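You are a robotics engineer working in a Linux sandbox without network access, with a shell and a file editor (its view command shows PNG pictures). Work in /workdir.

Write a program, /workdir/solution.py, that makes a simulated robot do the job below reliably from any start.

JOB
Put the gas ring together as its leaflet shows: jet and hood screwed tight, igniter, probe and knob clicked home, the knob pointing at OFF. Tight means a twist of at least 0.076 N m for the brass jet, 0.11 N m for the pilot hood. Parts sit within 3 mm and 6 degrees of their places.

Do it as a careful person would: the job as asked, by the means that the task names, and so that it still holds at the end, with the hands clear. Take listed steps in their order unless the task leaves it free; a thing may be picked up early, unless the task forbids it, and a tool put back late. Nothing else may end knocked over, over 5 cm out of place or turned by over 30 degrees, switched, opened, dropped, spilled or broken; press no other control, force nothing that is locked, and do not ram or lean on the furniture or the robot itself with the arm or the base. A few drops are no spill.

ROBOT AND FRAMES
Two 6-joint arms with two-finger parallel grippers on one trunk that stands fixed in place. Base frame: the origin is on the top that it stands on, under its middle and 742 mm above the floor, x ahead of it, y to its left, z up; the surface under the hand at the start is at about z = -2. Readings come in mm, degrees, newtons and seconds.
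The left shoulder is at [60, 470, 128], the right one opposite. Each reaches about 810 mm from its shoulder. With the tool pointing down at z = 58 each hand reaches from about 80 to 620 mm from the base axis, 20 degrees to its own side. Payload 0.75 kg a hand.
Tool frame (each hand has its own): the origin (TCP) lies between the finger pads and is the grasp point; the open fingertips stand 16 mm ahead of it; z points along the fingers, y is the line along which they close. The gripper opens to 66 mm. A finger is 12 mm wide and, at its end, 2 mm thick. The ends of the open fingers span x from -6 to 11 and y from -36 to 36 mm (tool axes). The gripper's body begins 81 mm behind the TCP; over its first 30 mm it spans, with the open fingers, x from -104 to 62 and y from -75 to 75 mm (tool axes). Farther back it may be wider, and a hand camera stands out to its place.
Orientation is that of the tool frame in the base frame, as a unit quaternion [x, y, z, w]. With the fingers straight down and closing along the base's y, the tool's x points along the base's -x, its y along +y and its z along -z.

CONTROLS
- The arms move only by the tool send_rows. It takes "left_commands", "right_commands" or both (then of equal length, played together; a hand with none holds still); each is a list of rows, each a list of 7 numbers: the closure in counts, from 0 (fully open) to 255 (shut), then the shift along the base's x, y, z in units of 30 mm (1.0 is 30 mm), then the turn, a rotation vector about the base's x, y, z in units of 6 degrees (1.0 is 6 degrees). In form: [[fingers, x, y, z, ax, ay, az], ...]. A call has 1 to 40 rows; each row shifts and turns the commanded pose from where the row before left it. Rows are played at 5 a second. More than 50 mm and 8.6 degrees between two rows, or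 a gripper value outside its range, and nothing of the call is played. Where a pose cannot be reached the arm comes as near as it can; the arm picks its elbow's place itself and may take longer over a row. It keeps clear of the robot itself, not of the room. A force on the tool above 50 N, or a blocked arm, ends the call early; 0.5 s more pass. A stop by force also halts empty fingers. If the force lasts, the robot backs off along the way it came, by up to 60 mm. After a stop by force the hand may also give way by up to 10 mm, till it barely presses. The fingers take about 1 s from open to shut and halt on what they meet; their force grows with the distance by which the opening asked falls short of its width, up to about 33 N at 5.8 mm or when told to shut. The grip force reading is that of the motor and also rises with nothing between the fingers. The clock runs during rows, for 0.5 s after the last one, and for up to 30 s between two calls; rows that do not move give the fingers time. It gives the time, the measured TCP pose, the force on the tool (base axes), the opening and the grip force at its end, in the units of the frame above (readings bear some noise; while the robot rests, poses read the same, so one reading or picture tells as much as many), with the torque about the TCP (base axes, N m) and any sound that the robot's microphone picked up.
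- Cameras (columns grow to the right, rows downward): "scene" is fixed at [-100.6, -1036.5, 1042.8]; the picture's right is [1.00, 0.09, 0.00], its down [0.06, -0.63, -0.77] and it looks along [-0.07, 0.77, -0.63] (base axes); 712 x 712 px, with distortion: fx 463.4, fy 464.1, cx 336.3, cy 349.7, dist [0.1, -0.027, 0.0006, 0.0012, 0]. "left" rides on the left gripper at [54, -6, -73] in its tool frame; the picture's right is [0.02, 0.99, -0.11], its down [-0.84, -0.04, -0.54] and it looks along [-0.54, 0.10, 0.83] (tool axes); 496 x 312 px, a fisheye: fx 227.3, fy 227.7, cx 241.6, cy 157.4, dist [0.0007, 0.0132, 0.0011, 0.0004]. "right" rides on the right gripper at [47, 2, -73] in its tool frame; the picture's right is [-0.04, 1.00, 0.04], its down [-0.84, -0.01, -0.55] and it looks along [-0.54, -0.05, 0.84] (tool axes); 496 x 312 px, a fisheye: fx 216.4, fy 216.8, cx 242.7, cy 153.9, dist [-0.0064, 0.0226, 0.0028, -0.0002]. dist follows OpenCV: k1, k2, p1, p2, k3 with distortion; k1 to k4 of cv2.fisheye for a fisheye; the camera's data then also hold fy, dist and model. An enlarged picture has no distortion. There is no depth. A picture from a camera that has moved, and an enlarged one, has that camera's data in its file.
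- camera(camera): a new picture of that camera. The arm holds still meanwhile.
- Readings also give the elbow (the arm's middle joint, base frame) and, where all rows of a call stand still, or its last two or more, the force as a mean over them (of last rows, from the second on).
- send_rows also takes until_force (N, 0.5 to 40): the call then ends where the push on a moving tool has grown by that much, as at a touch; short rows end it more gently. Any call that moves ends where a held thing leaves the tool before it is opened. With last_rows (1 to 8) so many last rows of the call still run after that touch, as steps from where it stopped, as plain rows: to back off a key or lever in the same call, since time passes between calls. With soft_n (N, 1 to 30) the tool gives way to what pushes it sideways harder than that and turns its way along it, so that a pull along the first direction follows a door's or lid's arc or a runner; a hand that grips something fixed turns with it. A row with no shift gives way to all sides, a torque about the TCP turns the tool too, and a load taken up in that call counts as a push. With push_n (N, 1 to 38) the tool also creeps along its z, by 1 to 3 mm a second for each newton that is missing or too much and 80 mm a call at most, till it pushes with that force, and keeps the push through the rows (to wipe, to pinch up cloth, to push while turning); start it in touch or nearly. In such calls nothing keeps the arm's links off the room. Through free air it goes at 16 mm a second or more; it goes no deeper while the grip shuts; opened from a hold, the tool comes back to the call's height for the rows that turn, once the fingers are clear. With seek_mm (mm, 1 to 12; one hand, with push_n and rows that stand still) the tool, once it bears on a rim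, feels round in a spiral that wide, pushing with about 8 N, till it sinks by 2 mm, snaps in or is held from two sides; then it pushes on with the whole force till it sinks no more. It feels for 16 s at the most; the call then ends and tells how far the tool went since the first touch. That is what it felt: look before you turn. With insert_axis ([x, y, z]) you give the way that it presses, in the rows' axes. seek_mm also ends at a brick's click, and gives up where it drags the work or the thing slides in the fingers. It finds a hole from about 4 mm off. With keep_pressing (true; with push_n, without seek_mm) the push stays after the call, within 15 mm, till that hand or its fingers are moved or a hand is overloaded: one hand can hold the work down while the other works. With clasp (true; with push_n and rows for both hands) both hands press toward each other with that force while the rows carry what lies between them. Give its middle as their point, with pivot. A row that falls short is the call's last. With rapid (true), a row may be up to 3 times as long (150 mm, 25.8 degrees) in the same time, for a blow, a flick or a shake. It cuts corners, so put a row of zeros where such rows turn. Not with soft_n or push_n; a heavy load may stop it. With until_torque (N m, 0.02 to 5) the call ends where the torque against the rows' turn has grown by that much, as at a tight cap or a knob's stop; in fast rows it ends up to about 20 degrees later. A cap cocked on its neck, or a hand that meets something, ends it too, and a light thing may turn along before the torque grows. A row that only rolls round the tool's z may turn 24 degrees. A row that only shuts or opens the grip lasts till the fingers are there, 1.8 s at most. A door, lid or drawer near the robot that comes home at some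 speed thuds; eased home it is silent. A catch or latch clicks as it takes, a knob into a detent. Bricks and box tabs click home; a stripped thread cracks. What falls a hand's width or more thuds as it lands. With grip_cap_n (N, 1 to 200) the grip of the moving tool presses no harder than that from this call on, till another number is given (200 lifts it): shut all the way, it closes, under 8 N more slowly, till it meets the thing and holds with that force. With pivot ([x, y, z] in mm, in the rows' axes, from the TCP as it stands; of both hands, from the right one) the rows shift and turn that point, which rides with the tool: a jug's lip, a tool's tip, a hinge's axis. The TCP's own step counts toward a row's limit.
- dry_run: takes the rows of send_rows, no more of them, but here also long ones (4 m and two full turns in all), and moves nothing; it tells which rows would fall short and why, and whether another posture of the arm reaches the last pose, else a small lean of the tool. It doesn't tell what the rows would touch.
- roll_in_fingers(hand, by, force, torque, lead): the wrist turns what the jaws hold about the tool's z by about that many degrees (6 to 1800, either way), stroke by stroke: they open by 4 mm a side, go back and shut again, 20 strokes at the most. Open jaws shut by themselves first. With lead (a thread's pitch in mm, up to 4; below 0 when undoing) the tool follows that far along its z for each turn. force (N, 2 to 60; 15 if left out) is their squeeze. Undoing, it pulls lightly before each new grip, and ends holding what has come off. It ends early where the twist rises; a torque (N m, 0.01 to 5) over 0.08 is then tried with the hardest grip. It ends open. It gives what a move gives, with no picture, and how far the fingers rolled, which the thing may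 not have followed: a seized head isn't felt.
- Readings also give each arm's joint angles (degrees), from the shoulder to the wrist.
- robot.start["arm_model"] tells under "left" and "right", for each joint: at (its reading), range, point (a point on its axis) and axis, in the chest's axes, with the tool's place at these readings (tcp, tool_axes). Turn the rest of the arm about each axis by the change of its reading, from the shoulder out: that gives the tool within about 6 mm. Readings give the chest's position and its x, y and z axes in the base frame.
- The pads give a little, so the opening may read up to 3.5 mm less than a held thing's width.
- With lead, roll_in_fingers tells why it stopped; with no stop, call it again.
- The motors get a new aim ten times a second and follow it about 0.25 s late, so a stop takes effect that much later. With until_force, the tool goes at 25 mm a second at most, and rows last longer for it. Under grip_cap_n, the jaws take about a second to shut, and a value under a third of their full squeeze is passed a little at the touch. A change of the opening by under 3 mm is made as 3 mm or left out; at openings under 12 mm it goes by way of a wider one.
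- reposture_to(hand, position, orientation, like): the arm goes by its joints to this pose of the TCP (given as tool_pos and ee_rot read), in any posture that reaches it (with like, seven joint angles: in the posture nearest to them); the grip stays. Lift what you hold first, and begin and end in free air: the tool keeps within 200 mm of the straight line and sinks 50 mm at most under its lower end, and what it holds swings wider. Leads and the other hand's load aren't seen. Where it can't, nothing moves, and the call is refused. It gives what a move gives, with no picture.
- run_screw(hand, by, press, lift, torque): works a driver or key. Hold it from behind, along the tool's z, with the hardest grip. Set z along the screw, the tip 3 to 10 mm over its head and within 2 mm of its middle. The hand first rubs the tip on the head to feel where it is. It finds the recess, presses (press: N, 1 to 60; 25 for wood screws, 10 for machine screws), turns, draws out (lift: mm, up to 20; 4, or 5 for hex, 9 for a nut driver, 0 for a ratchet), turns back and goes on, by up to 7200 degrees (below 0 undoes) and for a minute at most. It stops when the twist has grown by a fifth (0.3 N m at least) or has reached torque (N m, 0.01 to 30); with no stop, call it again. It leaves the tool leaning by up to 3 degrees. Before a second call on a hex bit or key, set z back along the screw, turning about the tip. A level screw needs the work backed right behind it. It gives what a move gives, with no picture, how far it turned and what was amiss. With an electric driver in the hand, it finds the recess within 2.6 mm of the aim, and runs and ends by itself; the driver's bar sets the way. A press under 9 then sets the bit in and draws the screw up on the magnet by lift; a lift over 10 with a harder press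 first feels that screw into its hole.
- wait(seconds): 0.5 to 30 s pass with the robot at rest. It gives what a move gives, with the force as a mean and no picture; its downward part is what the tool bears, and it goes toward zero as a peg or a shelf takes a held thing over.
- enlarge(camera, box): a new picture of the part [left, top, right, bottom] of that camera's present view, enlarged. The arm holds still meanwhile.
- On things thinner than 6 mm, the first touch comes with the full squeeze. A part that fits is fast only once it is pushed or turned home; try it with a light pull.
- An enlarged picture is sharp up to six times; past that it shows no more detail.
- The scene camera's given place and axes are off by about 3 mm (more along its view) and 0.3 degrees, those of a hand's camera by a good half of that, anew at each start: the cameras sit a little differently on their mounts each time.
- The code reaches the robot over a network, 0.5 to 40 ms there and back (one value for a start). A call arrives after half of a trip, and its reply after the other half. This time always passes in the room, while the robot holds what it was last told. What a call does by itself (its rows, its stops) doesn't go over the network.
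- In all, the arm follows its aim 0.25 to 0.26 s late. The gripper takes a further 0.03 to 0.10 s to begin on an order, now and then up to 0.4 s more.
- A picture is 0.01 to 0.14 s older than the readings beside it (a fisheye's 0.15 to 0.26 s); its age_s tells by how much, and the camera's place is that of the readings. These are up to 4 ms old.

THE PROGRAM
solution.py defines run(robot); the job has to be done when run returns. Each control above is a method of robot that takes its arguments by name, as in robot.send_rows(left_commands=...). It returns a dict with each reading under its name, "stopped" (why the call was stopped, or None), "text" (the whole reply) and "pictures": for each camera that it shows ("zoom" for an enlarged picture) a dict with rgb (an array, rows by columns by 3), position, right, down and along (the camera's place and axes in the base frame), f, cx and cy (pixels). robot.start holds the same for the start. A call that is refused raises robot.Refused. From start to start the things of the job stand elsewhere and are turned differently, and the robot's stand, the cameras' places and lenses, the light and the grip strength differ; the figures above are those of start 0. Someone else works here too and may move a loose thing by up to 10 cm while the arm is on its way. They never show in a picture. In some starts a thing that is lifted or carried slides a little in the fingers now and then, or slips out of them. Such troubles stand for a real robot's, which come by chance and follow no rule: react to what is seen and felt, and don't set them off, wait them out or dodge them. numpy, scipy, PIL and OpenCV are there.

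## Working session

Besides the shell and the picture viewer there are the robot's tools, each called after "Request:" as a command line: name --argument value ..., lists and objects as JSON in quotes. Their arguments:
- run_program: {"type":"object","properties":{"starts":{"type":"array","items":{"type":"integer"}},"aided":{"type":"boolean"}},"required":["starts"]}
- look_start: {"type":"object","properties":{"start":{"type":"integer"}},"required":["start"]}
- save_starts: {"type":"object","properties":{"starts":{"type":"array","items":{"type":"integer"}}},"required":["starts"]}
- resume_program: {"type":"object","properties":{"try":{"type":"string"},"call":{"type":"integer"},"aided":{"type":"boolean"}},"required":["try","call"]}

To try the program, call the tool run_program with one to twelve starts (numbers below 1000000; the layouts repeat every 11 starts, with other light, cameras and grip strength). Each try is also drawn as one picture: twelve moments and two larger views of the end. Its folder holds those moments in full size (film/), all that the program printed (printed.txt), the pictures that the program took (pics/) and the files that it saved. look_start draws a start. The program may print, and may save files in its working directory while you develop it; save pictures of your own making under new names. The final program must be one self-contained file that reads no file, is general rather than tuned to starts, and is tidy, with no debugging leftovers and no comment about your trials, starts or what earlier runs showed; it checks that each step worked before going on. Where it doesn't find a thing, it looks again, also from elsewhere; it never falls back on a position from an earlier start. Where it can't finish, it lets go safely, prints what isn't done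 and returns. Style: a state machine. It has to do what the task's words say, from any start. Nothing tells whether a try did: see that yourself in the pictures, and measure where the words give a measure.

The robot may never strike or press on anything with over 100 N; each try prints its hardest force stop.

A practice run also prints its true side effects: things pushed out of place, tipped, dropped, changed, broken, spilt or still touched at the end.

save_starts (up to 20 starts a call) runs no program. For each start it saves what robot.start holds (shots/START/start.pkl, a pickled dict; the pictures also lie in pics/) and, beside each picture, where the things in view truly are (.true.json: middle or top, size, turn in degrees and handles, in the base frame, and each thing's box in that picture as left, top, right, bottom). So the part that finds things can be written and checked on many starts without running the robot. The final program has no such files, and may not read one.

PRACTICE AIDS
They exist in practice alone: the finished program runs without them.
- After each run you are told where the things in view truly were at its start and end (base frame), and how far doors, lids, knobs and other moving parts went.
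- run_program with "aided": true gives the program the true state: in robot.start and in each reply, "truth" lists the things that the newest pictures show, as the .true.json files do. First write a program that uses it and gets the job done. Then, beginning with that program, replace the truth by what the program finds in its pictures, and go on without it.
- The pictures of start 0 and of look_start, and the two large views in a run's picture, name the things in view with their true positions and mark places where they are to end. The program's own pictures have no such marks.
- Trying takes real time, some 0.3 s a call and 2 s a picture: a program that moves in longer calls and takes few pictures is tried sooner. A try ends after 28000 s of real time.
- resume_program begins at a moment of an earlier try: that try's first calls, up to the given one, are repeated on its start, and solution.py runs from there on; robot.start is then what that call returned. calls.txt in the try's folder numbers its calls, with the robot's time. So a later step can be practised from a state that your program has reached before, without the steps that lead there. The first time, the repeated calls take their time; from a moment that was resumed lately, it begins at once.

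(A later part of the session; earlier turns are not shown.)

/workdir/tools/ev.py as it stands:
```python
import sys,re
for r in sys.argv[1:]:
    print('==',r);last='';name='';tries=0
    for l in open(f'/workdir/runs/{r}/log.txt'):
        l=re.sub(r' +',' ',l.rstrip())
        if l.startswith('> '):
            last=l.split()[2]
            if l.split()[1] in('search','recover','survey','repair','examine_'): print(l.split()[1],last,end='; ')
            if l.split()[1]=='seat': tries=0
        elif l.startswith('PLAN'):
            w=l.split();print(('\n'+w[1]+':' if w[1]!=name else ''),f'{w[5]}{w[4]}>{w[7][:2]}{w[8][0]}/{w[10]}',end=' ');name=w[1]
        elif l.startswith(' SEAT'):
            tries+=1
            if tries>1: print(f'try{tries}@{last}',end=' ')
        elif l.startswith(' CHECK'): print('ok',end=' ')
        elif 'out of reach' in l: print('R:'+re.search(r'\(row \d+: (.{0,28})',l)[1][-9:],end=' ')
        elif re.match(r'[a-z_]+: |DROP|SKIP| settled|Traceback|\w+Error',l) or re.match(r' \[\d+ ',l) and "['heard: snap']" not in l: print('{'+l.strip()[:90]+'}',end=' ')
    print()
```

Request:
run_program --starts '[31,32,33,34,35,36,37,38,39,1013,1015,1019]'

```text
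start 31: the program ran to its end; ended at 1615 s after 1619 calls; force stops 0; side effects: none; picture: runs/036_start31/film.png
truly, at the start (base frame, mm): gas ring body middle [241.0, 150.0, 23.0], turned -175.0 degrees; air collar middle [183.0, 349.0, 15.0], turned -82.0 degrees; burner dish middle [327.0, 362.0, 7.0], turned 17.0 degrees; burner cross middle [486.0, 438.0, 18.0], turned 111.0 degrees; burner head middle [594.0, 433.0, 5.0], turned -86.0 degrees; burner head middle [195.0, -152.0, 5.0], turned 118.0 degrees; burner head middle [460.0, 332.0, 5.0], turned 81.0 degrees; burner head middle [345.0, -34.0, 5.0], turned -95.0 degrees; pan support middle [305.0, -130.0, 48.0], turned -87.0 degrees; pan support middle [353.0, -127.0, 48.0], turned -87.0 degrees; pan support middle [401.0, -125.0, 48.0], turned -87.0 degrees; pan support middle [449.0, -122.0, 48.0], turned -87.0 degrees; brass jet middle [164.0, -11.0, 3.0], turned 1.0 degrees; pilot hood middle [433.0, 152.0, 3.0], turned 126.0 degrees; spark igniter middle [405.0, -202.0, 31.0], turned 88.0 degrees; flame probe middle [352.0, -185.0, 31.0], turned 29.0 degrees
truly, at the end (base frame, mm): gas ring body middle [243.0, 150.0, 23.0], turned -176.0 degrees; air collar middle [276.0, 161.0, 53.0], turned 96.0 degrees; burner dish middle [277.0, 160.0, 40.0], turned -7.0 degrees; burner cross middle [276.0, 161.0, 84.0], turned 5.0 degrees; burner head middle [273.0, 200.0, 93.0], turned 160.0 degrees; burner head middle [280.0, 122.0, 93.0], turned 129.0 degrees; burner head middle [238.0, 158.0, 93.0], turned 92.0 degrees; burner head middle [315.0, 164.0, 93.0], turned -53.0 degrees; pan support middle [336.0, 109.0, 72.0], turned -41.0 degrees; pan support middle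 [223.0, 100.0, 73.0], turned -131.0 degrees; pan support middle [328.0, 221.0, 72.0], turned 49.0 degrees; pan support middle [216.0, 212.0, 72.0], turned 139.0 degrees; brass jet middle [276.0, 161.0, 51.0], turned 128.0 degrees; pilot hood middle [276.0, 161.0, 106.0], turned 51.0 degrees; spark igniter middle [297.0, 185.0, 63.0], turned -60.0 degrees; flame probe middle [252.0, 182.0, 64.0], turned 22.0 degrees
> finish 1618 1609.4 2743
The gas ring is assembled.

start 32: the program ran to its end; ended at 1496 s after 1555 calls; force stops 0; side effects: none; picture: runs/036_start32/film.png
truly, at the start (base frame, mm): gas ring body middle [307.0, 137.0, 27.0], turned -83.0 degrees; air collar middle [419.0, 510.0, 18.0], turned -154.0 degrees; burner dish middle [269.0, 420.0, 10.0], turned -20.0 degrees; burner cross middle [438.0, 369.0, 21.0], turned -70.0 degrees; burner head middle [395.0, 447.0, 8.0], turned -82.0 degrees; burner head middle [473.0, 270.0, 8.0], turned -102.0 degrees; burner head middle [461.0, 190.0, 8.0], turned -112.0 degrees; burner head middle [505.0, 115.0, 8.0], turned -103.0 degrees; pan support middle [352.0, -82.0, 53.0], turned -88.0 degrees; pan support middle [402.0, -81.0, 53.0], turned -88.0 degrees; pan support middle [451.0, -79.0, 53.0], turned -88.0 degrees; pan support middle [501.0, -77.0, 53.0], turned -88.0 degrees; brass jet middle [122.0, 42.0, 6.0], turned 51.0 degrees; pilot hood middle [179.0, -296.0, 6.0], turned 77.0 degrees; spark igniter middle [452.0, -155.0, 35.0], turned -48.0 degrees; flame probe middle [382.0, -146.0, 35.0], turned -131.0 degrees
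truly, at the end (base frame, mm): gas ring body middle [307.0, 137.0, 27.0], turned -83.0 degrees; air collar middle [294.0, 171.0, 58.0], turned 98.0 degrees; burner dish middle [295.0, 171.0, 44.0], turned -24.0 degrees; burner cross middle [294.0, 171.0, 91.0], turned -83.0 degrees; burner head middle [300.0, 131.0, 99.0], turned -131.0 degrees; burner head middle [255.0, 166.0, 99.0], turned -150.0 degrees; burner head middle [290.0, 211.0, 99.0], turned -93.0 degrees; burner head middle [335.0, 176.0, 99.0], turned -104.0 degrees; pan support middle [228.0, 222.0, 79.0], turned 143.0 degrees; pan support middle [345.0, 236.0, 78.0], turned 52.0 degrees; pan support middle [359.0, 120.0, 78.0], turned -37.0 degrees; pan support middle [244.0, 106.0, 78.0], turned -128.0 degrees; brass jet middle [294.0, 171.0, 56.0], turned 130.0 degrees; pilot hood middle [294.0, 171.0, 113.0], turned -18.0 degrees; spark igniter middle [268.0, 191.0, 69.0], turned -88.0 degrees; flame probe middle [274.0, 145.0, 69.0], turned -143.0 degrees
> finish 1554 1489.9 2568
The gas ring is assembled.

start 33: the program ran to its end; ended at 1613 s after 1672 calls; force stops 0; side effects: none; picture: runs/036_start33/film.png
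truly, at the start (base frame, mm): gas ring body middle [250.0, 175.0, 25.0], turned -174.0 degrees; air collar middle [467.0, 501.0, 17.0], turned -120.0 degrees; burner dish middle [293.0, 440.0, 10.0], turned 9.0 degrees; burner cross middle [438.0, 374.0, 20.0], turned -86.0 degrees; burner head middle [425.0, 232.0, 7.0], turned 129.0 degrees; burner head middle [564.0, 435.0, 7.0], turned 26.0 degrees; burner head middle [127.0, -34.0, 7.0], turned -96.0 degrees; burner head middle [445.0, 92.0, 7.0], turned -91.0 degrees; pan support middle [343.0, -123.0, 49.0], turned -74.0 degrees; pan support middle [388.0, -110.0, 49.0], turned -74.0 degrees; pan support middle [433.0, -97.0, 49.0], turned -74.0 degrees; pan support middle [477.0, -84.0, 49.0], turned -74.0 degrees; brass jet middle [214.0, -37.0, 6.0], turned 117.0 degrees; pilot hood middle [456.0, 181.0, 5.0], turned -119.0 degrees; spark igniter middle [401.0, -210.0, 33.0], turned -13.0 degrees; flame probe middle [464.0, -195.0, 33.0], turned -4.0 degrees
truly, at the end (base frame, mm): gas ring body middle [250.0, 175.0, 25.0], turned -174.0 degrees; air collar middle [281.0, 186.0, 54.0], turned -84.0 degrees; burner dish middle [282.0, 187.0, 41.0], turned 0.0 degrees; burner cross middle [281.0, 186.0, 85.0], turned -174.0 degrees; burner head middle [277.0, 224.0, 93.0], turned 44.0 degrees; burner head middle [319.0, 190.0, 93.0], turned -111.0 degrees; burner head middle [243.0, 182.0, 93.0], turned -67.0 degrees; pan support middle [330.0, 247.0, 73.0], turned 51.0 degrees; pan support middle [342.0, 138.0, 73.0], turned -39.0 degrees; pan support middle [233.0, 126.0, 73.0], turned -129.0 degrees; brass jet middle [282.0, 187.0, 52.0], turned -109.0 degrees; pilot hood middle [281.0, 186.0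, 106.0], turned 121.0 degrees; spark igniter middle [301.0, 211.0, 65.0], turned -141.0 degrees; flame probe middle [258.0, 206.0, 66.0], turned -16.0 degrees; gas knob middle [153.0, 191.0, 45.0], turned -174.0 degrees; long firebrick middle [331.0, -501.0, 40.0], turned -3.0 degrees
> finish 1671 1607.1 2790
The gas ring is assembled.

start 34: the program ran to its end; ended at 1562 s after 1543 calls; force stops 0; side effects: none; picture: runs/036_start34/film.png
truly, at the start (base frame, mm): gas ring body middle [115.0, 240.0, 20.0], turned 8.0 degrees; air collar middle [411.0, 597.0, 11.0], turned 152.0 degrees; burner dish middle [226.0, 563.0, 3.0], turned 110.0 degrees; burner cross middle [517.0, 574.0, 14.0], turned -82.0 degrees; burner head middle [442.0, 387.0, 1.0], turned 19.0 degrees; burner head middle [338.0, 244.0, 1.0], turned 8.0 degrees; burner head middle [256.0, -25.0, 1.0], turned -100.0 degrees; burner head middle [361.0, 310.0, 1.0], turned 82.0 degrees; pan support middle [333.0, 1.0, 45.0], turned -90.0 degrees; pan support middle [382.0, 1.0, 45.0], turned -90.0 degrees; pan support middle [431.0, 2.0, 45.0], turned -90.0 degrees; pan support middle [480.0, 2.0, 45.0], turned -90.0 degrees; brass jet middle [112.0, 16.0, -1.0], turned -18.0 degrees; pilot hood middle [389.0, 406.0, -1.0], turned -10.0 degrees; spark igniter middle [368.0, -85.0, 30.0], turned -90.0 degrees; flame probe middle [446.0, -85.0, 30.0], turned -90.0 degrees
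truly, at the end (base frame, mm): gas ring body middle [115.0, 241.0, 20.0], turned 8.0 degrees; air collar middle [81.0, 228.0, 51.0], turned -82.0 degrees; burner dish middle [82.0, 227.0, 37.0], turned 11.0 degrees; burner cross middle [81.0, 228.0, 83.0], turned -172.0 degrees; burner head middle [41.0, 223.0, 91.0], turned -85.0 degrees; burner head middle [87.0, 189.0, 91.0], turned -19.0 degrees; burner head middle [76.0, 268.0, 91.0], turned -158.0 degrees; burner head middle [120.0, 234.0, 91.0], turned 104.0 degrees; pan support middle [131.0, 293.0, 70.0], turned 53.0 degrees; pan support middle [17.0, 278.0, 70.0], turned 143.0 degrees; pan support middle [32.0, 164.0, 70.0], turned -127.0 degrees; pan support middle [146.0, 179.0, 70.0], turned -37.0 degrees; brass jet middle [82.0, 228.0, 49.0], turned -138.0 degrees; pilot hood middle [81.0, 228.0, 105.0], turned -101.0 degrees; spark igniter middle [62.0, 202.0, 61.0], turned -112.0 degrees; flame probe middle [108.0, 208.0, 62.0], turned -114.0 degrees
> finish 1542 1553.5 2745
The gas ring is assembled.

start 35: the program ran to its end; ended at 1455 s after 1472 calls; force stops 0; side effects: none; picture: runs/036_start35/film.png
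truly, at the start (base frame, mm): gas ring body middle [246.0, 96.0, 18.0], turned 87.0 degrees; air collar middle [240.0, 343.0, 9.0], turned 47.0 degrees; burner dish middle [302.0, 493.0, 2.0], turned 61.0 degrees; burner cross middle [506.0, 434.0, 12.0], turned 135.0 degrees; burner head middle [407.0, 153.0, -1.0], turned -64.0 degrees; burner head middle [432.0, 267.0, -1.0], turned 100.0 degrees; burner head middle [490.0, 278.0, -1.0], turned -155.0 degrees; burner head middle [494.0, 178.0, -1.0], turned -50.0 degrees; pan support middle [331.0, -142.0, 42.0], turned -90.0 degrees; pan support middle [378.0, -142.0, 42.0], turned -90.0 degrees; pan support middle [425.0, -141.0, 42.0], turned -90.0 degrees; pan support middle [472.0, -141.0, 42.0], turned -90.0 degrees; brass jet middle [204.0, -133.0, -2.0], turned 15.0 degrees; pilot hood middle [86.0, 33.0, -3.0], turned -137.0 degrees; spark igniter middle [364.0, -224.0, 27.0], turned -90.0 degrees; flame probe middle [443.0, -198.0, 25.0], turned 78.0 degrees
truly, at the end (base frame, mm): gas ring body middle [246.0, 96.0, 18.0], turned 87.0 degrees; air collar middle [252.0, 63.0, 47.0], turned -2.0 degrees; burner dish middle [252.0, 62.0, 34.0], turned -16.0 degrees; burner cross middle [251.0, 63.0, 78.0], turned 87.0 degrees; burner head middle [290.0, 61.0, 86.0], turned 109.0 degrees; burner head middle [250.0, 24.0, 86.0], turned -26.0 degrees; burner head middle [253.0, 101.0, 86.0], turned 105.0 degrees; burner head middle [213.0, 64.0, 86.0], turned -72.0 degrees; pan support middle [303.0, 4.0, 66.0], turned -48.0 degrees; pan support middle [194.0, 10.0, 66.0], turned -138.0 degrees; pan support middle [310.0, 114.0, 66.0], turned 42.0 degrees; pan support middle [199.0, 122.0, 66.0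], turned 132.0 degrees; brass jet middle [252.0, 62.0, 45.0], turned 10.0 degrees; pilot hood middle [251.0, 63.0, 99.0], turned 28.0 degrees; spark igniter middle [273.0, 39.0, 57.0], turned -33.0 degrees; flame probe middle [275.0, 83.0, 57.0], turned 74.0 degrees
> finish 1471 1448.7 2634
The gas ring is assembled.

start 36: the program ran to its end; ended at 1545 s after 1565 calls; force stops 0; side effects: none; picture: runs/036_start36/film.png
truly, at the start (base frame, mm): gas ring body middle [217.0, 177.0, 23.0], turned 84.0 degrees; air collar middle [483.0, 529.0, 14.0], turned 162.0 degrees; burner dish middle [254.0, 463.0, 6.0], turned 70.0 degrees; burner cross middle [447.0, 420.0, 17.0], turned -104.0 degrees; burner head middle [416.0, 243.0, 4.0], turned 58.0 degrees; burner head middle [112.0, -73.0, 4.0], turned 59.0 degrees; burner head middle [473.0, 53.0, 4.0], turned 10.0 degrees; burner head middle [428.0, 325.0, 4.0], turned -95.0 degrees; pan support middle [291.0, -116.0, 47.0], turned 21.0 degrees; pan support middle [338.0, -86.0, 47.0], turned -80.0 degrees; pan support middle [385.0, -77.0, 47.0], turned -80.0 degrees; pan support middle [433.0, -69.0, 47.0], turned -80.0 degrees; brass jet middle [179.0, -31.0, 2.0], turned 47.0 degrees; pilot hood middle [375.0, 167.0, 2.0], turned 68.0 degrees; spark igniter middle [331.0, -157.0, 30.0], turned 19.0 degrees; flame probe middle [413.0, -143.0, 30.0], turned -142.0 degrees
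truly, at the end (base frame, mm): gas ring body middle [217.0, 177.0, 23.0], turned 84.0 degrees; air collar middle [221.0, 142.0, 52.0], turned 85.0 degrees; burner dish middle [222.0, 142.0, 39.0], turned -4.0 degrees; burner cross middle [221.0, 142.0, 84.0], turned 174.0 degrees; burner head middle [182.0, 147.0, 92.0], turned 20.0 degrees; burner head middle [260.0, 138.0, 92.0], turned -125.0 degrees; burner head middle [225.0, 181.0, 92.0], turned -6.0 degrees; burner head middle [217.0, 104.0, 92.0], turned 154.0 degrees; pan support middle [272.0, 81.0, 71.0], turned -51.0 degrees; pan support middle [160.0, 92.0, 71.0], turned -141.0 degrees; pan support middle [170.0, 205.0, 72.0], turned 129.0 degrees; pan support middle [284.0, 192.0, 71.0], turned 39.0 degrees; brass jet middle [222.0, 142.0, 50.0], turned -138.0 degrees; pilot hood middle [221.0, 142.0, 105.0], turned 21.0 degrees; flame probe middle [246.0, 162.0, 63.0], turned -90.0 degrees; gas knob middle [255.0, 271.0, 42.0], turned 83.0 degrees
> finish 1564 1539.5 2816
The gas ring is assembled.

start 37: the program ran to its end; ended at 1571 s after 1595 calls; force stops 0; side effects: none; picture: runs/036_start37/film.png
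truly, at the start (base frame, mm): gas ring body middle [224.0, 129.0, 22.0], turned 169.0 degrees; air collar middle [520.0, 469.0, 14.0], turned -158.0 degrees; burner dish middle [256.0, 448.0, 6.0], turned 19.0 degrees; burner cross middle [426.0, 399.0, 17.0], turned -88.0 degrees; burner head middle [161.0, -172.0, 4.0], turned -19.0 degrees; burner head middle [438.0, 230.0, 4.0], turned -98.0 degrees; burner head middle [455.0, 162.0, 4.0], turned -74.0 degrees; burner head middle [466.0, 64.0, 4.0], turned -97.0 degrees; pan support middle [270.0, -82.0, 47.0], turned -93.0 degrees; pan support middle [318.0, -85.0, 47.0], turned -93.0 degrees; pan support middle [366.0, -87.0, 47.0], turned -93.0 degrees; pan support middle [415.0, -89.0, 47.0], turned -93.0 degrees; brass jet middle [166.0, -84.0, 2.0], turned -79.0 degrees; pilot hood middle [451.0, 304.0, 2.0], turned -42.0 degrees; spark igniter middle [300.0, -169.0, 32.0], turned -93.0 degrees; flame probe middle [368.0, -196.0, 30.0], turned 70.0 degrees
truly, at the end (base frame, mm): gas ring body middle [224.0, 129.0, 22.0], turned 169.0 degrees; air collar middle [259.0, 131.0, 52.0], turned -102.0 degrees; burner dish middle [259.0, 131.0, 39.0], turned -6.0 degrees; burner cross middle [260.0, 131.0, 84.0], turned -101.0 degrees; burner head middle [298.0, 123.0, 92.0], turned -102.0 degrees; burner head middle [267.0, 169.0, 92.0], turned 167.0 degrees; burner head middle [220.0, 138.0, 92.0], turned -102.0 degrees; burner head middle [252.0, 92.0, 92.0], turned -46.0 degrees; pan support middle [213.0, 198.0, 73.0], turned 124.0 degrees; pan support middle [326.0, 175.0, 72.0], turned 34.0 degrees; pan support middle [192.0, 86.0, 72.0], turned -146.0 degrees; pan support middle [305.0, 63.0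, 72.0], turned -56.0 degrees; brass jet middle [259.0, 131.0, 50.0], turned 132.0 degrees; pilot hood middle [260.0, 131.0, 106.0], turned -126.0 degrees; spark igniter middle [286.0, 149.0, 63.0], turned 121.0 degrees; flame probe middle [241.0, 157.0, 64.0], turned 43.0 degrees
> finish 1594 1565.5 3118
The gas ring is assembled.

start 38: the program ran to its end; ended at 1433 s after 1394 calls; force stops 0; side effects: ring rack was pushed out of place; picture: runs/036_start38/film.png
truly, at the start (base frame, mm): gas ring body middle [327.0, 125.0, 22.0], turned -85.0 degrees; air collar middle [437.0, 369.0, 14.0], turned 107.0 degrees; burner dish middle [234.0, 389.0, 6.0], turned -106.0 degrees; burner cross middle [545.0, 429.0, 17.0], turned 164.0 degrees; burner head middle [486.0, 235.0, 4.0], turned -164.0 degrees; burner head middle [143.0, -88.0, 4.0], turned 148.0 degrees; burner head middle [476.0, 78.0, 4.0], turned -73.0 degrees; burner head middle [226.0, -138.0, 4.0], turned -145.0 degrees; pan support middle [329.0, -121.0, 46.0], turned -97.0 degrees; pan support middle [375.0, -127.0, 46.0], turned -97.0 degrees; pan support middle [421.0, -133.0, 46.0], turned -97.0 degrees; pan support middle [466.0, -139.0, 46.0], turned -97.0 degrees; brass jet middle [184.0, 91.0, 3.0], turned 22.0 degrees; pilot hood middle [137.0, 1.0, 2.0], turned 98.0 degrees; spark igniter middle [350.0, -206.0, 31.0], turned -97.0 degrees; flame probe middle [419.0, -189.0, 29.0], turned 46.0 degrees
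truly, at the end (base frame, mm): gas ring body middle [327.0, 125.0, 22.0], turned -85.0 degrees; air collar middle [317.0, 157.0, 51.0], turned 5.0 degrees; burner dish middle [316.0, 156.0, 38.0], turned -96.0 degrees; burner cross middle [317.0, 157.0, 81.0], turned 95.0 degrees; burner head middle [321.0, 120.0, 89.0], turned 84.0 degrees; burner head middle [280.0, 154.0, 89.0], turned 153.0 degrees; burner head middle [314.0, 195.0, 89.0], turned -87.0 degrees; burner head middle [355.0, 160.0, 89.0], turned -99.0 degrees; pan support middle [172.0, 132.0, 84.0], turned -137.0 degrees; pan support middle [202.0, 96.0, 89.0], turned -137.0 degrees; pan support middle [255.0, 28.0, 54.0], turned 43.0 degrees; pan support middle [256.0, 206.0, 70.0], turned 140.0 degrees; brass jet middle [317.0, 156.0, 49.0], turned 71.0 degrees; pilot hood middle [317.0, 157.0, 102.0], turned 43.0 degrees; spark igniter middle [293.0, 176.0, 61.0], turned -138.0 degrees; flame probe middle [298.0, 134.0, 62.0], turned 33.0 degrees
> finish 1371 1386.8 2534
Not done: support, support, support, knob.

start 39: the program ran to its end; ended at 1661 s after 1725 calls; force stops 0; side effects: none; picture: runs/036_start39/film.png
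truly, at the start (base frame, mm): gas ring body middle [318.0, 59.0, 26.0], turned -103.0 degrees; air collar middle [522.0, 411.0, 17.0], turned 34.0 degrees; burner dish middle [316.0, 347.0, 10.0], turned 170.0 degrees; burner cross middle [467.0, 280.0, 20.0], turned -96.0 degrees; burner head middle [499.0, 195.0, 7.0], turned 74.0 degrees; burner head middle [514.0, 146.0, 7.0], turned -84.0 degrees; burner head middle [503.0, -34.0, 7.0], turned 2.0 degrees; burner head middle [518.0, 36.0, 7.0], turned -76.0 degrees; pan support middle [302.0, -182.0, 50.0], turned -93.0 degrees; pan support middle [349.0, -185.0, 50.0], turned -93.0 degrees; pan support middle [396.0, -187.0, 50.0], turned -93.0 degrees; pan support middle [443.0, -189.0, 50.0], turned -93.0 degrees; brass jet middle [137.0, -43.0, 6.0], turned 33.0 degrees; pilot hood middle [212.0, -187.0, 5.0], turned 120.0 degrees; spark igniter middle [324.0, -289.0, 33.0], turned -66.0 degrees; flame probe middle [408.0, -250.0, 33.0], turned 156.0 degrees
truly, at the end (base frame, mm): gas ring body middle [318.0, 59.0, 26.0], turned -103.0 degrees; air collar middle [318.0, 93.0, 55.0], turned 166.0 degrees; burner dish middle [317.0, 93.0, 42.0], turned 158.0 degrees; burner cross middle [318.0, 93.0, 86.0], turned -14.0 degrees; burner head middle [310.0, 56.0, 94.0], turned -33.0 degrees; burner head middle [281.0, 102.0, 94.0], turned 176.0 degrees; burner head middle [356.0, 84.0, 94.0], turned -88.0 degrees; burner head middle [328.0, 131.0, 94.0], turned -135.0 degrees; pan support middle [384.0, 134.0, 74.0], turned 32.0 degrees; pan support middle [360.0, 26.0, 75.0], turned -58.0 degrees; pan support middle [251.0, 51.0, 74.0], turned -148.0 degrees; pan support middle [275.0, 160.0, 75.0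], turned 122.0 degrees; brass jet middle [318.0, 93.0, 53.0], turned -140.0 degrees; pilot hood middle [318.0, 93.0, 107.0], turned 27.0 degrees; spark igniter middle [301.0, 119.0, 65.0], turned -59.0 degrees; gas knob middle [271.0, -29.0, 45.0], turned -103.0 degrees
> finish 1724 1653.8 2929
The gas ring is assembled.

start 1013: the program ran to its end; ended at 2213 s after 2097 calls; force stops 0; side effects: none; picture: runs/036_start1013/film.png
truly, at the start (base frame, mm): gas ring body middle [115.0, 240.0, 20.0], turned 8.0 degrees; air collar middle [411.0, 597.0, 11.0], turned 152.0 degrees; burner dish middle [226.0, 563.0, 3.0], turned 110.0 degrees; burner cross middle [517.0, 574.0, 14.0], turned -82.0 degrees; burner head middle [442.0, 387.0, 1.0], turned 19.0 degrees; burner head middle [338.0, 244.0, 1.0], turned 8.0 degrees; burner head middle [256.0, -25.0, 1.0], turned -100.0 degrees; burner head middle [361.0, 310.0, 1.0], turned 82.0 degrees; pan support middle [333.0, 1.0, 45.0], turned -90.0 degrees; pan support middle [382.0, 1.0, 45.0], turned -90.0 degrees; pan support middle [431.0, 2.0, 45.0], turned -90.0 degrees; pan support middle [480.0, 2.0, 45.0], turned -90.0 degrees; brass jet middle [112.0, 16.0, -1.0], turned -18.0 degrees; pilot hood middle [389.0, 406.0, -1.0], turned -10.0 degrees; spark igniter middle [368.0, -85.0, 30.0], turned -90.0 degrees; flame probe middle [446.0, -85.0, 30.0], turned -90.0 degrees
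truly, at the end (base frame, mm): gas ring body middle [114.0, 241.0, 20.0], turned 8.0 degrees; air collar middle [81.0, 228.0, 51.0], turned 9.0 degrees; burner dish middle [81.0, 227.0, 37.0], turned 4.0 degrees; burner cross middle [82.0, 228.0, 83.0], turned -173.0 degrees; burner head middle [122.0, 233.0, 91.0], turned 78.0 degrees; burner head middle [76.0, 268.0, 91.0], turned -62.0 degrees; burner head middle [87.0, 188.0, 91.0], turned -180.0 degrees; burner head middle [42.0, 223.0, 91.0], turned 45.0 degrees; pan support middle [132.0, 294.0, 71.0], turned 53.0 degrees; pan support middle [16.0, 277.0, 70.0], turned 143.0 degrees; pan support middle [32.0, 163.0, 70.0], turned -127.0 degrees; pan support middle [146.0, 178.0, 70.0], turned -37.0 degrees; brass jet middle [81.0, 228.0, 49.0], turned -129.0 degrees; pilot hood middle [82.0, 228.0, 105.0], turned -101.0 degrees; spark igniter middle [62.0, 202.0, 61.0], turned -136.0 degrees; flame probe middle [107.0, 208.0, 62.0], turned 12.0 degrees
> finish 2096 2204.8 3411
The gas ring is assembled.

start 1015: the program ran to its end; ended at 3993 s after 3231 calls; force stops 0; side effects: none; picture: runs/036_start1015/film.png
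truly, at the start (base frame, mm): gas ring body middle [217.0, 177.0, 23.0], turned 84.0 degrees; air collar middle [483.0, 529.0, 14.0], turned 162.0 degrees; burner dish middle [254.0, 463.0, 6.0], turned 70.0 degrees; burner cross middle [447.0, 420.0, 17.0], turned -104.0 degrees; burner head middle [416.0, 243.0, 4.0], turned 58.0 degrees; burner head middle [112.0, -73.0, 4.0], turned 59.0 degrees; burner head middle [473.0, 53.0, 4.0], turned 10.0 degrees; burner head middle [428.0, 325.0, 4.0], turned -95.0 degrees; pan support middle [291.0, -116.0, 47.0], turned 21.0 degrees; pan support middle [338.0, -86.0, 47.0], turned -80.0 degrees; pan support middle [385.0, -77.0, 47.0], turned -80.0 degrees; pan support middle [433.0, -69.0, 47.0], turned -80.0 degrees; brass jet middle [179.0, -31.0, 2.0], turned 47.0 degrees; pilot hood middle [375.0, 167.0, 2.0], turned 68.0 degrees; spark igniter middle [331.0, -157.0, 30.0], turned 19.0 degrees; flame probe middle [413.0, -143.0, 30.0], turned -142.0 degrees
truly, at the end (base frame, mm): gas ring body middle [217.0, 178.0, 23.0], turned 84.0 degrees; air collar middle [222.0, 143.0, 52.0], turned -7.0 degrees; burner dish middle [222.0, 143.0, 39.0], turned 42.0 degrees; burner cross middle [222.0, 143.0, 84.0], turned 174.0 degrees; burner head middle [218.0, 104.0, 92.0], turned -114.0 degrees; burner head middle [226.0, 182.0, 92.0], turned -177.0 degrees; burner head middle [184.0, 148.0, 92.0], turned -55.0 degrees; burner head middle [261.0, 139.0, 92.0], turned 80.0 degrees; pan support middle [272.0, 82.0, 71.0], turned -51.0 degrees; pan support middle [323.0, -80.0, 14.0], turned 11.0 degrees; pan support middle [172.0, 205.0, 71.0], turned 129.0 degrees; pan support middle [284.0, 193.0, 71.0],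 turned 39.0 degrees; brass jet middle [222.0, 143.0, 50.0], turned 111.0 degrees; pilot hood middle [222.0, 143.0, 105.0], turned 27.0 degrees; spark igniter middle [242.0, 119.0, 63.0], turned 34.0 degrees; gas knob middle [255.0, 272.0, 42.0], turned 84.0 degrees
> finish 3230 3988.4 14244
The gas ring is assembled.

start 1019: the program ran to its end; ended at 4748 s after 3566 calls; force stops 0; side effects: grill end0 tipped; grill end0 was pushed out of place; picture: runs/036_start1019/film.png
truly, at the start (base frame, mm): gas ring body middle [232.0, 142.0, 24.0], turned -96.0 degrees; air collar middle [414.0, 455.0, 15.0], turned 95.0 degrees; burner dish middle [248.0, 400.0, 7.0], turned -80.0 degrees; burner cross middle [479.0, 385.0, 18.0], turned -97.0 degrees; burner head middle [437.0, 203.0, 5.0], turned -101.0 degrees; burner head middle [479.0, 168.0, 5.0], turned -51.0 degrees; burner head middle [457.0, 58.0, 5.0], turned -75.0 degrees; burner head middle [132.0, -285.0, 5.0], turned -55.0 degrees; pan support middle [295.0, -139.0, 48.0], turned -92.0 degrees; pan support middle [343.0, -141.0, 48.0], turned -92.0 degrees; pan support middle [391.0, -143.0, 48.0], turned -92.0 degrees; pan support middle [439.0, -145.0, 48.0], turned -92.0 degrees; brass jet middle [201.0, -187.0, 3.0], turned 173.0 degrees; pilot hood middle [491.0, -225.0, 3.0], turned 93.0 degrees; spark igniter middle [325.0, -225.0, 33.0], turned -92.0 degrees; flame probe middle [423.0, -215.0, 31.0], turned -34.0 degrees
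truly, at the end (base frame, mm): gas ring body middle [229.0, 141.0, 24.0], turned -96.0 degrees; air collar middle [225.0, 175.0, 53.0], turned -96.0 degrees; burner dish middle [225.0, 176.0, 40.0], turned -87.0 degrees; burner cross middle [225.0, 175.0, 85.0], turned 174.0 degrees; burner head middle [186.0, 179.0, 93.0], turned 131.0 degrees; burner head middle [222.0, 136.0, 93.0], turned -171.0 degrees; burner head middle [230.0, 214.0, 93.0], turned -119.0 degrees; burner head middle [264.0, 171.0, 93.0], turned 65.0 degrees; pan support middle [290.0, -130.0, 17.0], turned -91.0 degrees; pan support middle [288.0, 226.0, 73.0], turned 40.0 degrees; pan support middle [173.0, 238.0, 73.0], turned 128.0 degrees; pan support middle [275.0, 112.0, 74.0], turned -51.0 degrees; brass jet middle [225.0, 176.0, 52.0], turned -165.0 degrees; pilot hood middle [453.0, -297.0, 7.0], turned -11.0 degrees; spark igniter middle [205.0, 200.0, 64.0], turned -3.0 degrees; flame probe middle [200.0, 156.0, 64.0], turned -81.0 degrees
> finish 3565 4739.6 19121
The gas ring is assembled.
```

```bash
cd /workdir && python3 tools/ev.py 036_start38 036_start33 036_start36 036_start39
```

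```text
== 036_start38
survey 0; 
jet: L0.4>0T/0  L0.8>0T/1  L0.9>0T/2  L0.9>0T/2 ok 
igniter: R6.0>NoF/0  L0.0>1T/0 ok 
probe: R4.8>2T/20  L0.6>2T/2 ok 
collar: L2.8>3T/10 ok 
dish: L0.0>4T/0 ok 
cross: L1.5>5T/0 ok 
head: L1.5>9T/0 ok  L0.4>6T/1 ok  L1.3>8T/10 ok  L3.0>7T/21 ok 
hood: L3.0>10T/1  L3.4>10T/1  L3.4>10T/0  L0.8>10T/1  L0.8>10T/1 ok 
support: R7.3>14F/8  L0.0>13T/0 ok  R7.4>14F/10 {seat: the body is not where it was} recover 1354; {seat: the body is not where it was} recover 1366; 
== 036_start33
survey 0; 
jet: L0.4>0T/0  L0.8>0T/1  L0.9>0T/1  L0.9>0T/2 ok 
igniter: R6.0>NoF/0  L0.0>1T/1 ok 
probe: R6.4>NoF/0  L0.4>2T/0 ok 
collar: L3.1>3T/2 ok 
dish: L0.0>4T/0 ok 
cross: L1.3>5T/9 ok 
head: L1.5>9T/0 ok  L0.4>6T/0 ok  L0.4>8T/0 ok  L4.1>7T/10 ok 
hood: L3.1>10T/2  L3.4>10T/1  L3.4>10T/0  L0.8>10T/0  L0.8>10T/0 ok 
support: R11.1>11F/19  L0.0>14T/0 ok  R11.1>11F/19 try2@1342  L0.0>13T/0 ok  R10.3>12T/43 ok  R4.7>11T/19 ok 
knob: L4.3>15T/10  L3.7>15T/10 ok 
== 036_start36
survey 0; 
jet: L0.4>0T/1  L0.9>0T/2  L0.9>0T/2  L0.9>0T/2 ok 
igniter: R2.7>1T/20 ok 
probe: R6.8>NoF/0  L0.4>2T/0 ok 
collar: L2.6>3T/10 ok 
dish: L0.0>4T/0 ok 
cross: L0.4>5T/1 ok 
head: L1.5>9T/0 ok  L0.4>8T/0 ok  L0.4>7T/1 ok  L1.4>6T/9 ok 
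hood: L1.5>10T/1  L1.5>10T/0  L0.0>10T/0  L0.8>10T/0  L0.8>10T/0 ok 
support: R7.0>12F/1  L0.0>11T/0 ok  R5.5>12F/2  L0.0>14T/0 ok  R10.2>13T/7 ok  R0.4>12T/1 ok 
knob: L0.0>15T/0  L0.0>15T/0 ok 
== 036_start39
survey 0; 
jet: L0.4>0T/0  L0.9>0T/2  L0.9>0T/2  L0.9>0T/2 ok 
igniter: R3.1>1T/20 ok 
probe: R1.9>2T/10 try2@464 try3@464 try4@464 try5@464 try6@464  L0.6>2T/2 ok 
collar: L3.0>3T/10 ok 
dish: L0.0>4T/0 ok 
cross: L0.5>5T/2 ok 
head: L1.5>9T/0 ok  L0.4>6T/1 ok  L3.3>8T/20 ok  L5.5>7T/30 ok 
hood: R7.5>NoF/0  L1.5>10T/0  L0.8>10T/1  L0.8>10T/0  L0.8>10T/0 ok 
support: R6.4>14F/8  L0.0>13T/0 ok  R6.5>14F/3  L0.0>12T/0 ok  R2.6>11T/8 ok  R0.0>14T/1 ok 
knob: L0.3>15T/1  L0.3>15T/0 ok 
```

View /workdir/runs/036_start38/film.png

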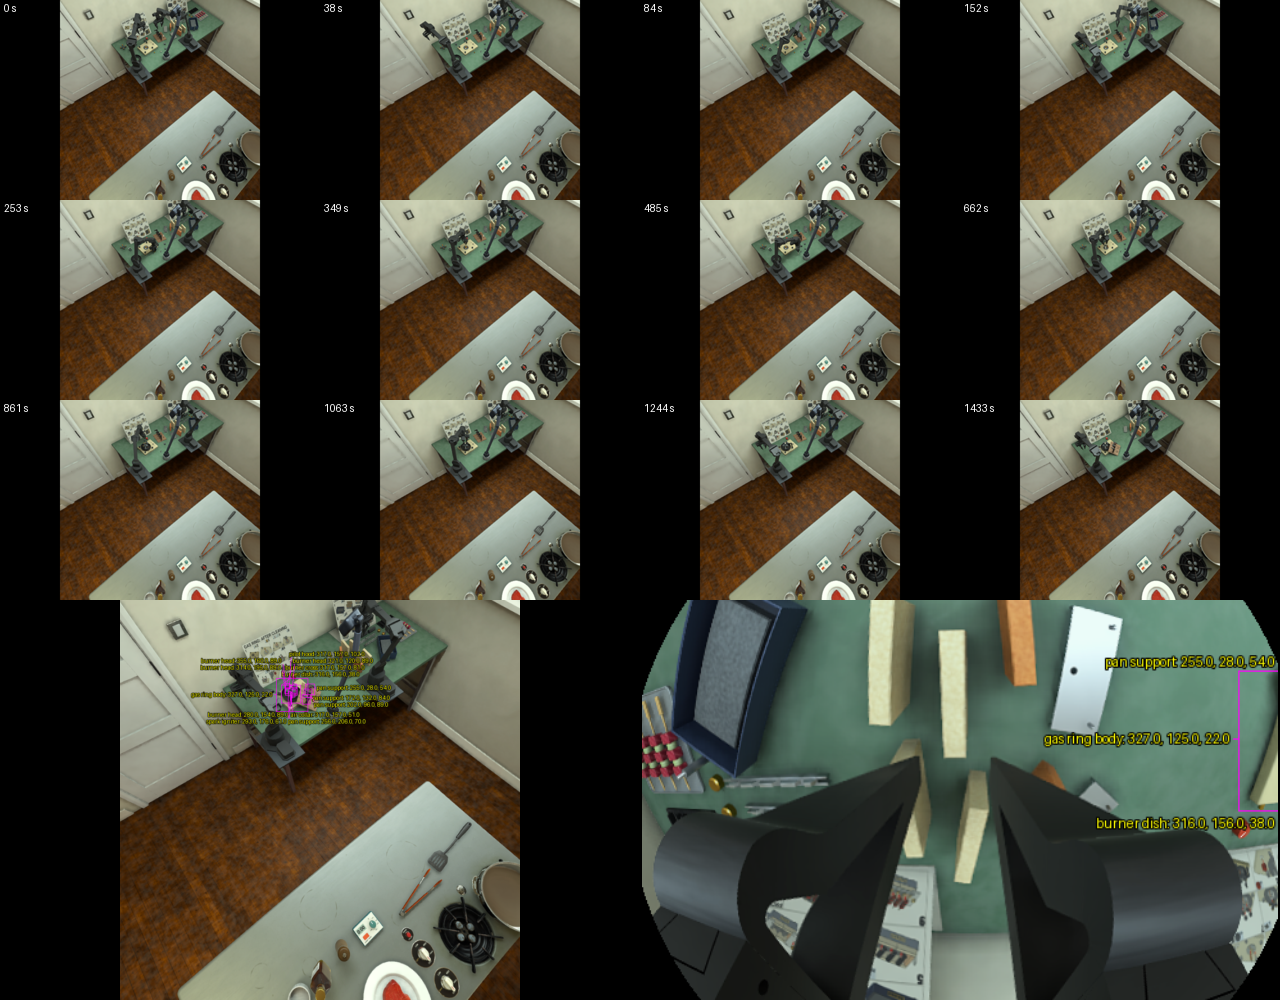

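```bash
cd /workdir && grep -n "PLAN support" runs/036_start38/log.txt; awk '/PLAN support/{c++} c>=1' runs/036_start38/log.txt | sed 's/  */ /g' | cut -c1-200 | head -90; cat src/d_arm.py
```

```text
438:PLAN support 13 cost 7.3 R to 14 False lean 8 [ 459.62 -167.76    2.94] [252.8   76.35  27.22]
456:PLAN support 13 cost 0.0 L to 13 True lean 0 [252.93  76.66  26.84] [242.46 216.55  26.84]
480:PLAN support 12 cost 7.4 R to 14 False lean 10 [ 413.92 -158.79    2.76] [252.86  76.42  26.57]
PLAN support 13 cost 7.3 R to 14 False lean 8 [ 459.62 -167.76 2.94] [252.8 76.35 27.22]
> approach 1199 1185.1 2224
#124 part 0.68 1.0 [-2.03 -0.11 -0.89 0.67 1.08 0.38]
#125 part 0.65 1.0 [-1.33 -0.72 0.07 -0.44 0.76 0.3 ]
> take 1207 1198.9 2232
 at part 0.5 [ 0.43 1.55 -0.53 -0.19 0.33 -0.1 ] [-1.5 -0.5 2.8]
#126 held 0.64 8.4 [-0.81 -0.19 0.29 0.6 0.23 -0.7 ]
> carry 1221 1209.5 2242
> seat 1223 1214.2 2246
#127 held 0.75 8.4 [ 2.69 0.37 -2.56 0.02 1.36 0.61]
#128 body 0.71 [-0.18 0.13 -0.37 0.05 -0.01 -0.04]
 base 0.71 [ 0.02 0.16 -0.01 0.02 -0. -0.08]
 entry [ 0.34 0.62 12.81 0.14 -0.51 0.12] [ -4.2 -16.9 -4.4]
 down [ 0.18 -0. 0.77 0.13 -0.24 0.08] [ 2.7 7.7 10.5] 2
#129 held 0.63 8.4 [ 0.11 0.03 -0.32 -0.41 0.22 -0.06]
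 SEAT support [0.67 1.08 0.52 0.22]
> release 1248 1232.7 2273
> plan 1256 1238.8 2279
PLAN support 13 cost 0.0 L to 13 True lean 0 [252.93 76.66 26.84] [242.46 216.55 26.84]
> approach 1256 1238.8 2279
#130 part 0.66 1.0 [ 0.42 -0.66 4.31 -0.23 -2.28 0.07]
#131 part 0.75 1.0 [ 1.01 0.13 -2.39 0.26 -1.53 0.15]
> take 1264 1253.3 2289
 at part -0.5 [ 0.2 0.01 0.53 -0.14 0.19 -0.09] [-1.8 2.1 1.8]
#132 held 0.69 8.4 [-0.89 0.15 0.42 0.14 -0.72 0.13]
> carry 1283 1267.4 2310
> seat 1285 1272.9 2315
#133 held 0.75 8.4 [-0.1 -0.09 -0.05 0.49 0.57 0.04]
#134 body 0.74 [ 0.77 -0.6 -0.32 0.02 -0.02 -0.34]
 base 0.74 [-0.01 0.02 -0.03 0.02 -0.02 0.01]
 entry [ 0.46 -0.01 16.31 -0.1 -0.16 -0.34] [-2.7 3.1 2.8]
 down [-0.93 -0.02 1.31 0.14 0.07 0.06] [ 1.1 -2. 17.6] 2
#135 held 0.63 8.4 [-0.7 -0.67 0.49 0.66 0.22 0.21]
 SEAT support [ 2.04 0.84 0.87 -0.1 ]
> fasten 1311 1291.8 2347
> release 1311 1291.8 2347
> check 1319 1297.9 2358
#136 body 0.64 [-0.5 0.43 0.07 0.03 0. 0.29]
 base 0.74 [-0.04 0.05 -0. 0.01 -0.01 0.04]
#137 part 0.73 1.0 [-0.38 -0.29 0.5 -0.3 0.01 0.03]
 CHECK support [0.48 0.5 0.3 0.03] [ 0.16 -0.28]
> plan 1322 1299.0 2360
PLAN support 12 cost 7.4 R to 14 False lean 10 [ 413.92 -158.79 2.76] [252.86 76.42 26.57]
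> approach 1322 1299.0 2361
#138 part 0.62 1.0 [ 1.02 -0.39 -1.22 0.87 -1.07 -0.32]
#139 part 0.64 1.0 [-0.33 0.08 0.14 -0.17 0.17 0.28]
> take 1330 1311.5 2369
 at part 0.6 [ 0.24 -0.16 -0.57 0.27 0.08 -0.18] [2.4 1.2 3.5]
#140 held 0.65 8.4 [-0.86 0.06 -0.05 -0.05 -0.09 -0.67]
> carry 1346 1323.5 2380
> seat 1348 1328.4 2391
#141 held 0.61 8.4 [-2.26 -0.39 2.07 -0.74 -1.72 -0.24]
#142 body 0.2 [-6.69 2.19 0.15 -0.02 0.01 0.3 ]
#143 body 0.29 [ 0.79 24.64 -0.08 -0. 0. 2.05]
seat: the body is not where it was
> recover 1354 1332.6 2407
 guess [1.24 0.17 0. ] [511.01 493.6 -40.79]
 guess [1.24 0.16 0. ] [486.97 461.22 -23.3 ]
#144 body again 0.57 [-0.94 1.26 0.3 -0.05 -0.12 0.31]
> carry 1358 1341.5 2448
> seat 1360 1372.2 2472
#145 held 0.63 8.4 [ 3.43 0.09 -3.43 0.24 1.92 0.31]
#146 body 0.15 [ 6.96 -4.29 -0.24 0. 0.02 0.76]
#147 body 0.13 [10.35 -7.47 0.11 0. 0. 3.74]
seat: the body is not where it was
> recover 1366 1376.7 2490
 guess [1.33 0.15 0. ] [541.95 341.57 8.4 ]
 guess [1.21 0.2 0. ] [590.46 514.59 -56.78]
#148 body again 0.57 [ 0.25 -0.12 0.49 -0.04 -0.13 0.19]
> finish 1371 1386.8 2534
Not done: support, support, support, knob.
# -------------------------------------------------------------------- arms

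SLACK = np.array([0.2, 0.9, 0.45, 0.18, 0.28, 0.18]) * DEG  # half the joints' friction band
STIFFNESS = np.array([100.0, 205, 200, 30, 100, 6]) * 1000  # N mm per radian
TOUCH = 9.5  # N: an upward force that the joints' friction does not explain
FULL_GRIP = 200  # N: lifts the cap on the grip
# Points on the hand, and how far the robot keeps them from its mast's axis.
BUMPERS = np.array([(0, -34, -9, 70), (0, 34, -9, 70), (0, -63, -101, 44), (0, 63, -101, 44), (-87, 0, -159, 40), (0, 0, -124, 73)])


class Arm:
    """One arm with its gripper and camera.

    q holds the joint angles as read, aim those that are commanded.  The true
    angles differ from q by constant offsets, which calibration finds.
    """

    def __init__(self, robot, side):
        self.robot, self.side = robot, side
        start = robot.start
        self.shoulder = np.add(start["arm_model"][side]["point"][1], np.round(start["chest position"]))
        self.offsets, self.stand = np.zeros(6), np.eye(4)
        self.mounts_read = []
        self.calm = True
        self.closure, self.grip = 0.0, FULL_GRIP
        self.snaps = 0  # parts that were heard to snap in while this arm moved, less those heard to pop out
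        self.note(start)
        self.aim = self.q
        self.lens = start["pictures"][side]
        self.mount = self.given_mount = inv(self.tool) @ camera_pose(self.lens)

    def note(self, reply):
        T = shift(*reply[self.side + "_tool_pos"])
        T[:3, :3] = Rotation.from_quat(reply[self.side + "_ee_rot"]).as_matrix()
        self.q = solve(self.shoulder, T)
        self.width = reply[self.side + "_width"]
        self.force = np.array(reply[self.side + "_ft_force"])
        self.twist = -T[:3, 2] @ reply[self.side + "_ft_torque"]  # against a clockwise roll
        heard = reply["text"].partition("heard:")[2]
        self.snaps += heard.count("snap") - heard.count("pop")

    def tool_at(self, q):
        return self.stand @ links(self.shoulder, q + self.offsets)[1]

    @property
    def tool(self):
        return self.tool_at(self.q)

    def joints(self, T):
        return solve(self.shoulder, inv(self.stand) @ T) - self.offsets

    def strain(self, T):
        """A cost of tool poses: infinite out of reach, high near the joints' limits, the mast or the shoulder."""
        q, foot = self.joints(T), self.shoulder[:2]
        out = (T[..., :3, 3] - HAND * T[..., :3, 2])[..., :2] - foot
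        along = np.clip(-out @ foot / (out * out).sum(-1), 0, 1)
        forearm = norm(foot + along[..., None] * out, axis=-1, keepdims=True) - 60
        points = apply(links(self.shoulder, q)[1], BUMPERS[:, :3])[..., :2]
        hand = (np.minimum(norm(points, axis=-1), norm(points - foot, axis=-1) - 78) - BUMPERS[:, 3]).min(-1, keepdims=True)
        room = np.concatenate([np.minimum(q - LOWER_LIMITS, UPPER_LIMITS - q) / DEG, forearm / 2, hand], -1)
        squeeze = np.clip(1 - room / 15, 0, 1)
        return np.where(room.min(-1) < 0, np.inf, (squeeze + 2 * squeeze ** 3).sum(-1))

    def zoom(self, centre, half):
        """A picture of a square of the camera's view."""
        if not self.calm:
            self.note(self.robot.wait(seconds=0.5))
            self.calm = True
        size = np.array(self.lens["rgb"].shape[1::-1])
        half = np.clip(half, 42, size[1] / 2)
        centre = np.clip(centre, half, size - half)
        data = self.robot.enlarge(camera=self.side, box=np.r_[centre - half, centre + half].tolist())["pictures"]["zoom"]
        self.mounts_read.append(log(inv(links(self.shoulder, self.q)[1]) @ camera_pose(data)))
        return Picture(data, self)

    def picture(self, point, radius):
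        """A picture of the ball of that radius round a point."""
        X = apply(inv(self.tool @ self.mount), [point])[0]
        aside = norm(X[:2]) + 1e-9
        centre = X[:2] / aside * np.arctan2(aside, X[2]) * self.lens["f"] + (self.lens["cx"], self.lens["cy"])
        return self.zoom(centre, np.arctan2(radius, norm(X)) * self.lens["f"])

    def panorama(self):
        """A wide picture, and overlapping sharper ones of what lies beyond the fingertips."""
        return [self.zoom((self.lens["cx"] + aside, 0), half) for aside, half in ((0, np.inf), (-95, 72), (0, 88), (95, 72))]

    def command(self, aim):
        """The pose to command so that the arm sags to these joint angles."""
        reach = norm((links(self.shoulder, aim)[1] @ shift(z=-130))[:2, 3] - self.shoulder[:2])
        return links(self.shoulder, aim - np.array([0, reach / 310, 0.4, 0, 0, 0]) * DEG)[1]

    def play(self, aims, grip=FULL_GRIP):
        """Command these joint angles one after the other."""
        rows = []
        for aim in aims:
            A, B = self.command(self.aim), self.command(aim)
            step = np.r_[(B - A)[:3, 3] / 30, log(B @ inv(A))[3:] / (6 * DEG)]
            n = int(max(norm(step[:3]) / 1.65, norm(step[3:]) / 1.42)) + 1
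            rows += [[self.closure, *(step / n).round(5).tolist()]] * n
            self.aim = aim
        for i in range(0, len(rows), 40):
            options = {} if grip == self.grip else {"grip_cap_n": grip}
            reply = self.robot.send_rows(**{self.side + "_commands": rows[i:i + 40]}, **options)
            self.grip = grip
            self.note(reply)
            self.calm = False
            if reply["stopped"]:
                self.aim = self.q
                raise Trouble(f"the {self.side} arm was stopped: {reply['stopped']}")

    def rest(self):
        self.play([self.aim])

    def set_jaws(self, opening):
        self.closure = float(np.clip(255 * (1 - opening / 66), 0, 255))

    def jaws(self, opening):
        self.set_jaws(opening)
        self.rest()

    def follow(self, path):
        """Go through joint angles in free air, leading each joint by its friction."""
        aims, start, q, lead = [], self.q, self.q, np.clip(self.aim - self.q, -SLACK, SLACK)
        for goal in path:
            lead = np.clip(lead + 5 * (goal - q), -SLACK, SLACK)
            aims.append(goal + lead)
            q = goal
        self.play(aims + aims[-1:])
        dragged = (abs(lead) >= SLACK) & (abs(self.q - start) > SLACK)
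        self.aim = self.q + np.where(dragged, lead, np.clip(self.aim - self.q, -SLACK, SLACK))

    def line(self, start, end, pace):
        """Joint angles along a straight line between two tool poses."""
        move = log(inv(start) @ end)
        n = int(max(norm(move[:3]) / pace, norm(move[3:]) / (8 * DEG))) + 1
        return self.joints(np.array([start @ exp(move * k / n) for k in range(1, n + 1)]))

    def glide(self, T, pace=15):
        self.follow(self.line(self.tool, T, pace))

    def joint_step(self, step, twist=np.zeros(3), tip=PAD):
        """The change of the joints that shifts the tool and turns it about the point tip (tool frame)."""
        J = jacobian(self.shoulder, self.q + self.offsets)
        return np.linalg.solve(J, np.r_[step - np.cross(twist, self.tool[:3, :3] @ tip), twist])

    def error(self, goal, tip):
        """The way from the point tip (tool frame) to its place at a tool pose."""
        return (goal - self.tool)[:3] @ np.r_[tip, 1]

    def reversal(self, way):
        """What takes the load off the joints and carries them through their friction, if going that way turns them back."""
        lead, change = self.aim - self.q, self.joint_step(30 * way)
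        return (lead @ change < 0) * (np.clip(np.clip(lead, -SLACK, SLACK) + change, -0.8 * SLACK, 0.8 * SLACK) - lead)

    def creep(self, goal, way, tip, pace=(2, 10), gain=0.5, lag=22.0):
        """Go along the unit vector way to a tool pose in short steps that keep the point tip on its line.

        Ends early where the hand bears on something or lags that far behind.  Gives the distance that is left.
        """
        behind, error, lead = 0.0, self.error(goal, tip), self.reversal(way)
        while error @ way > 0.6 and behind < lag and (self.force[2] < TOUCH or way[2] > 0):
            left = error @ way
            step = min(np.clip(0.35 * left, *pace), max(left, 1.0))
            twist = 0.7 * gain * log(goal @ inv(self.tool))[3:]
            self.play([self.aim + lead + self.joint_step(gain * (error - left * way) + step * way, twist, tip)])
            error, lead = self.error(goal, tip), 0
            behind = max(0.0, behind + step - 1.3 * (left - error @ way))
        return error @ way

    def centre(self, goal, tip):
        """Bring the point tip right over its place, without going down."""
        for _ in range(6):
            error = self.error(goal, tip) * (1, 1, 0)
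            if norm(error) < 0.55 or self.force[2] > TOUCH:
                break
            self.play([self.aim + self.joint_step(0.55 * error)])

    def flex(self, force, tip=PAD):
        """How far the command must shift for the point tip to push harder by that force."""
        J = jacobian(self.shoulder, self.q)
        return np.r_[force, np.cross(self.tool[:3, :3] @ tip, force)] @ J / STIFFNESS

    def press(self, newtons):
        self.play([self.aim + self.flex(-newtons * UP)])

    def wiggle(self, degrees, tip):
        """Twist to and fro about the upright through the point tip, which takes the friction out of a close fit."""
        axis = shift(*apply(self.tool, [tip])[0])
        path = self.joints(axis @ rz(degrees * np.array([1, 2, 1, 0, -1, -2, -1, 0]) / 2) @ inv(axis) @ self.tool)
        self.play(np.clip(path, LOWER_LIMITS - 5 * DEG, UPPER_LIMITS + 5 * DEG) + self.aim - self.q)

    def lower(self, goal, tip, slack, catch, degrees):
        """Creep down to within slack of a pose.

        Where the point tip sticks no farther than catch from its line, it is pushed toward that and wiggled.
        """
        sideways, snaps = np.zeros(6), self.snaps
        for _ in range(6):
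            if self.creep(goal, -UP, tip, (2, 3.5), 0.3) < slack:
                break
            error = self.error(goal, tip) * (1, 1, 0)
            print("   stuck", self.error(goal, tip), self.force)  #DBG
            if norm(error) > catch or self.snaps != snaps:
                break
            push = self.flex(0.9 * error / max(norm(error), 0.8), tip)
            sideways += push
            self.play([self.aim + push])
            self.wiggle(degrees, tip)
        if sideways.any():
            self.play([self.aim - sideways])
            self.creep(goal, -UP, tip, (2, 3.5), 0.3)

    def unload(self):
        for _ in range(6):
            if self.force[2] < 8:
                break
            self.press(0.6 * (3 - self.force[2]))

    def roll(self, degrees, grip=FULL_GRIP):
        """Turn the wrist alone; clockwise, as seen along the fingers, is above 0."""
        steps = np.linspace(0, degrees * DEG, int(abs(degrees) / 8.2) + 2)[1:]
        self.play(self.aim + steps[:, None] * np.eye(6)[5], grip)
```

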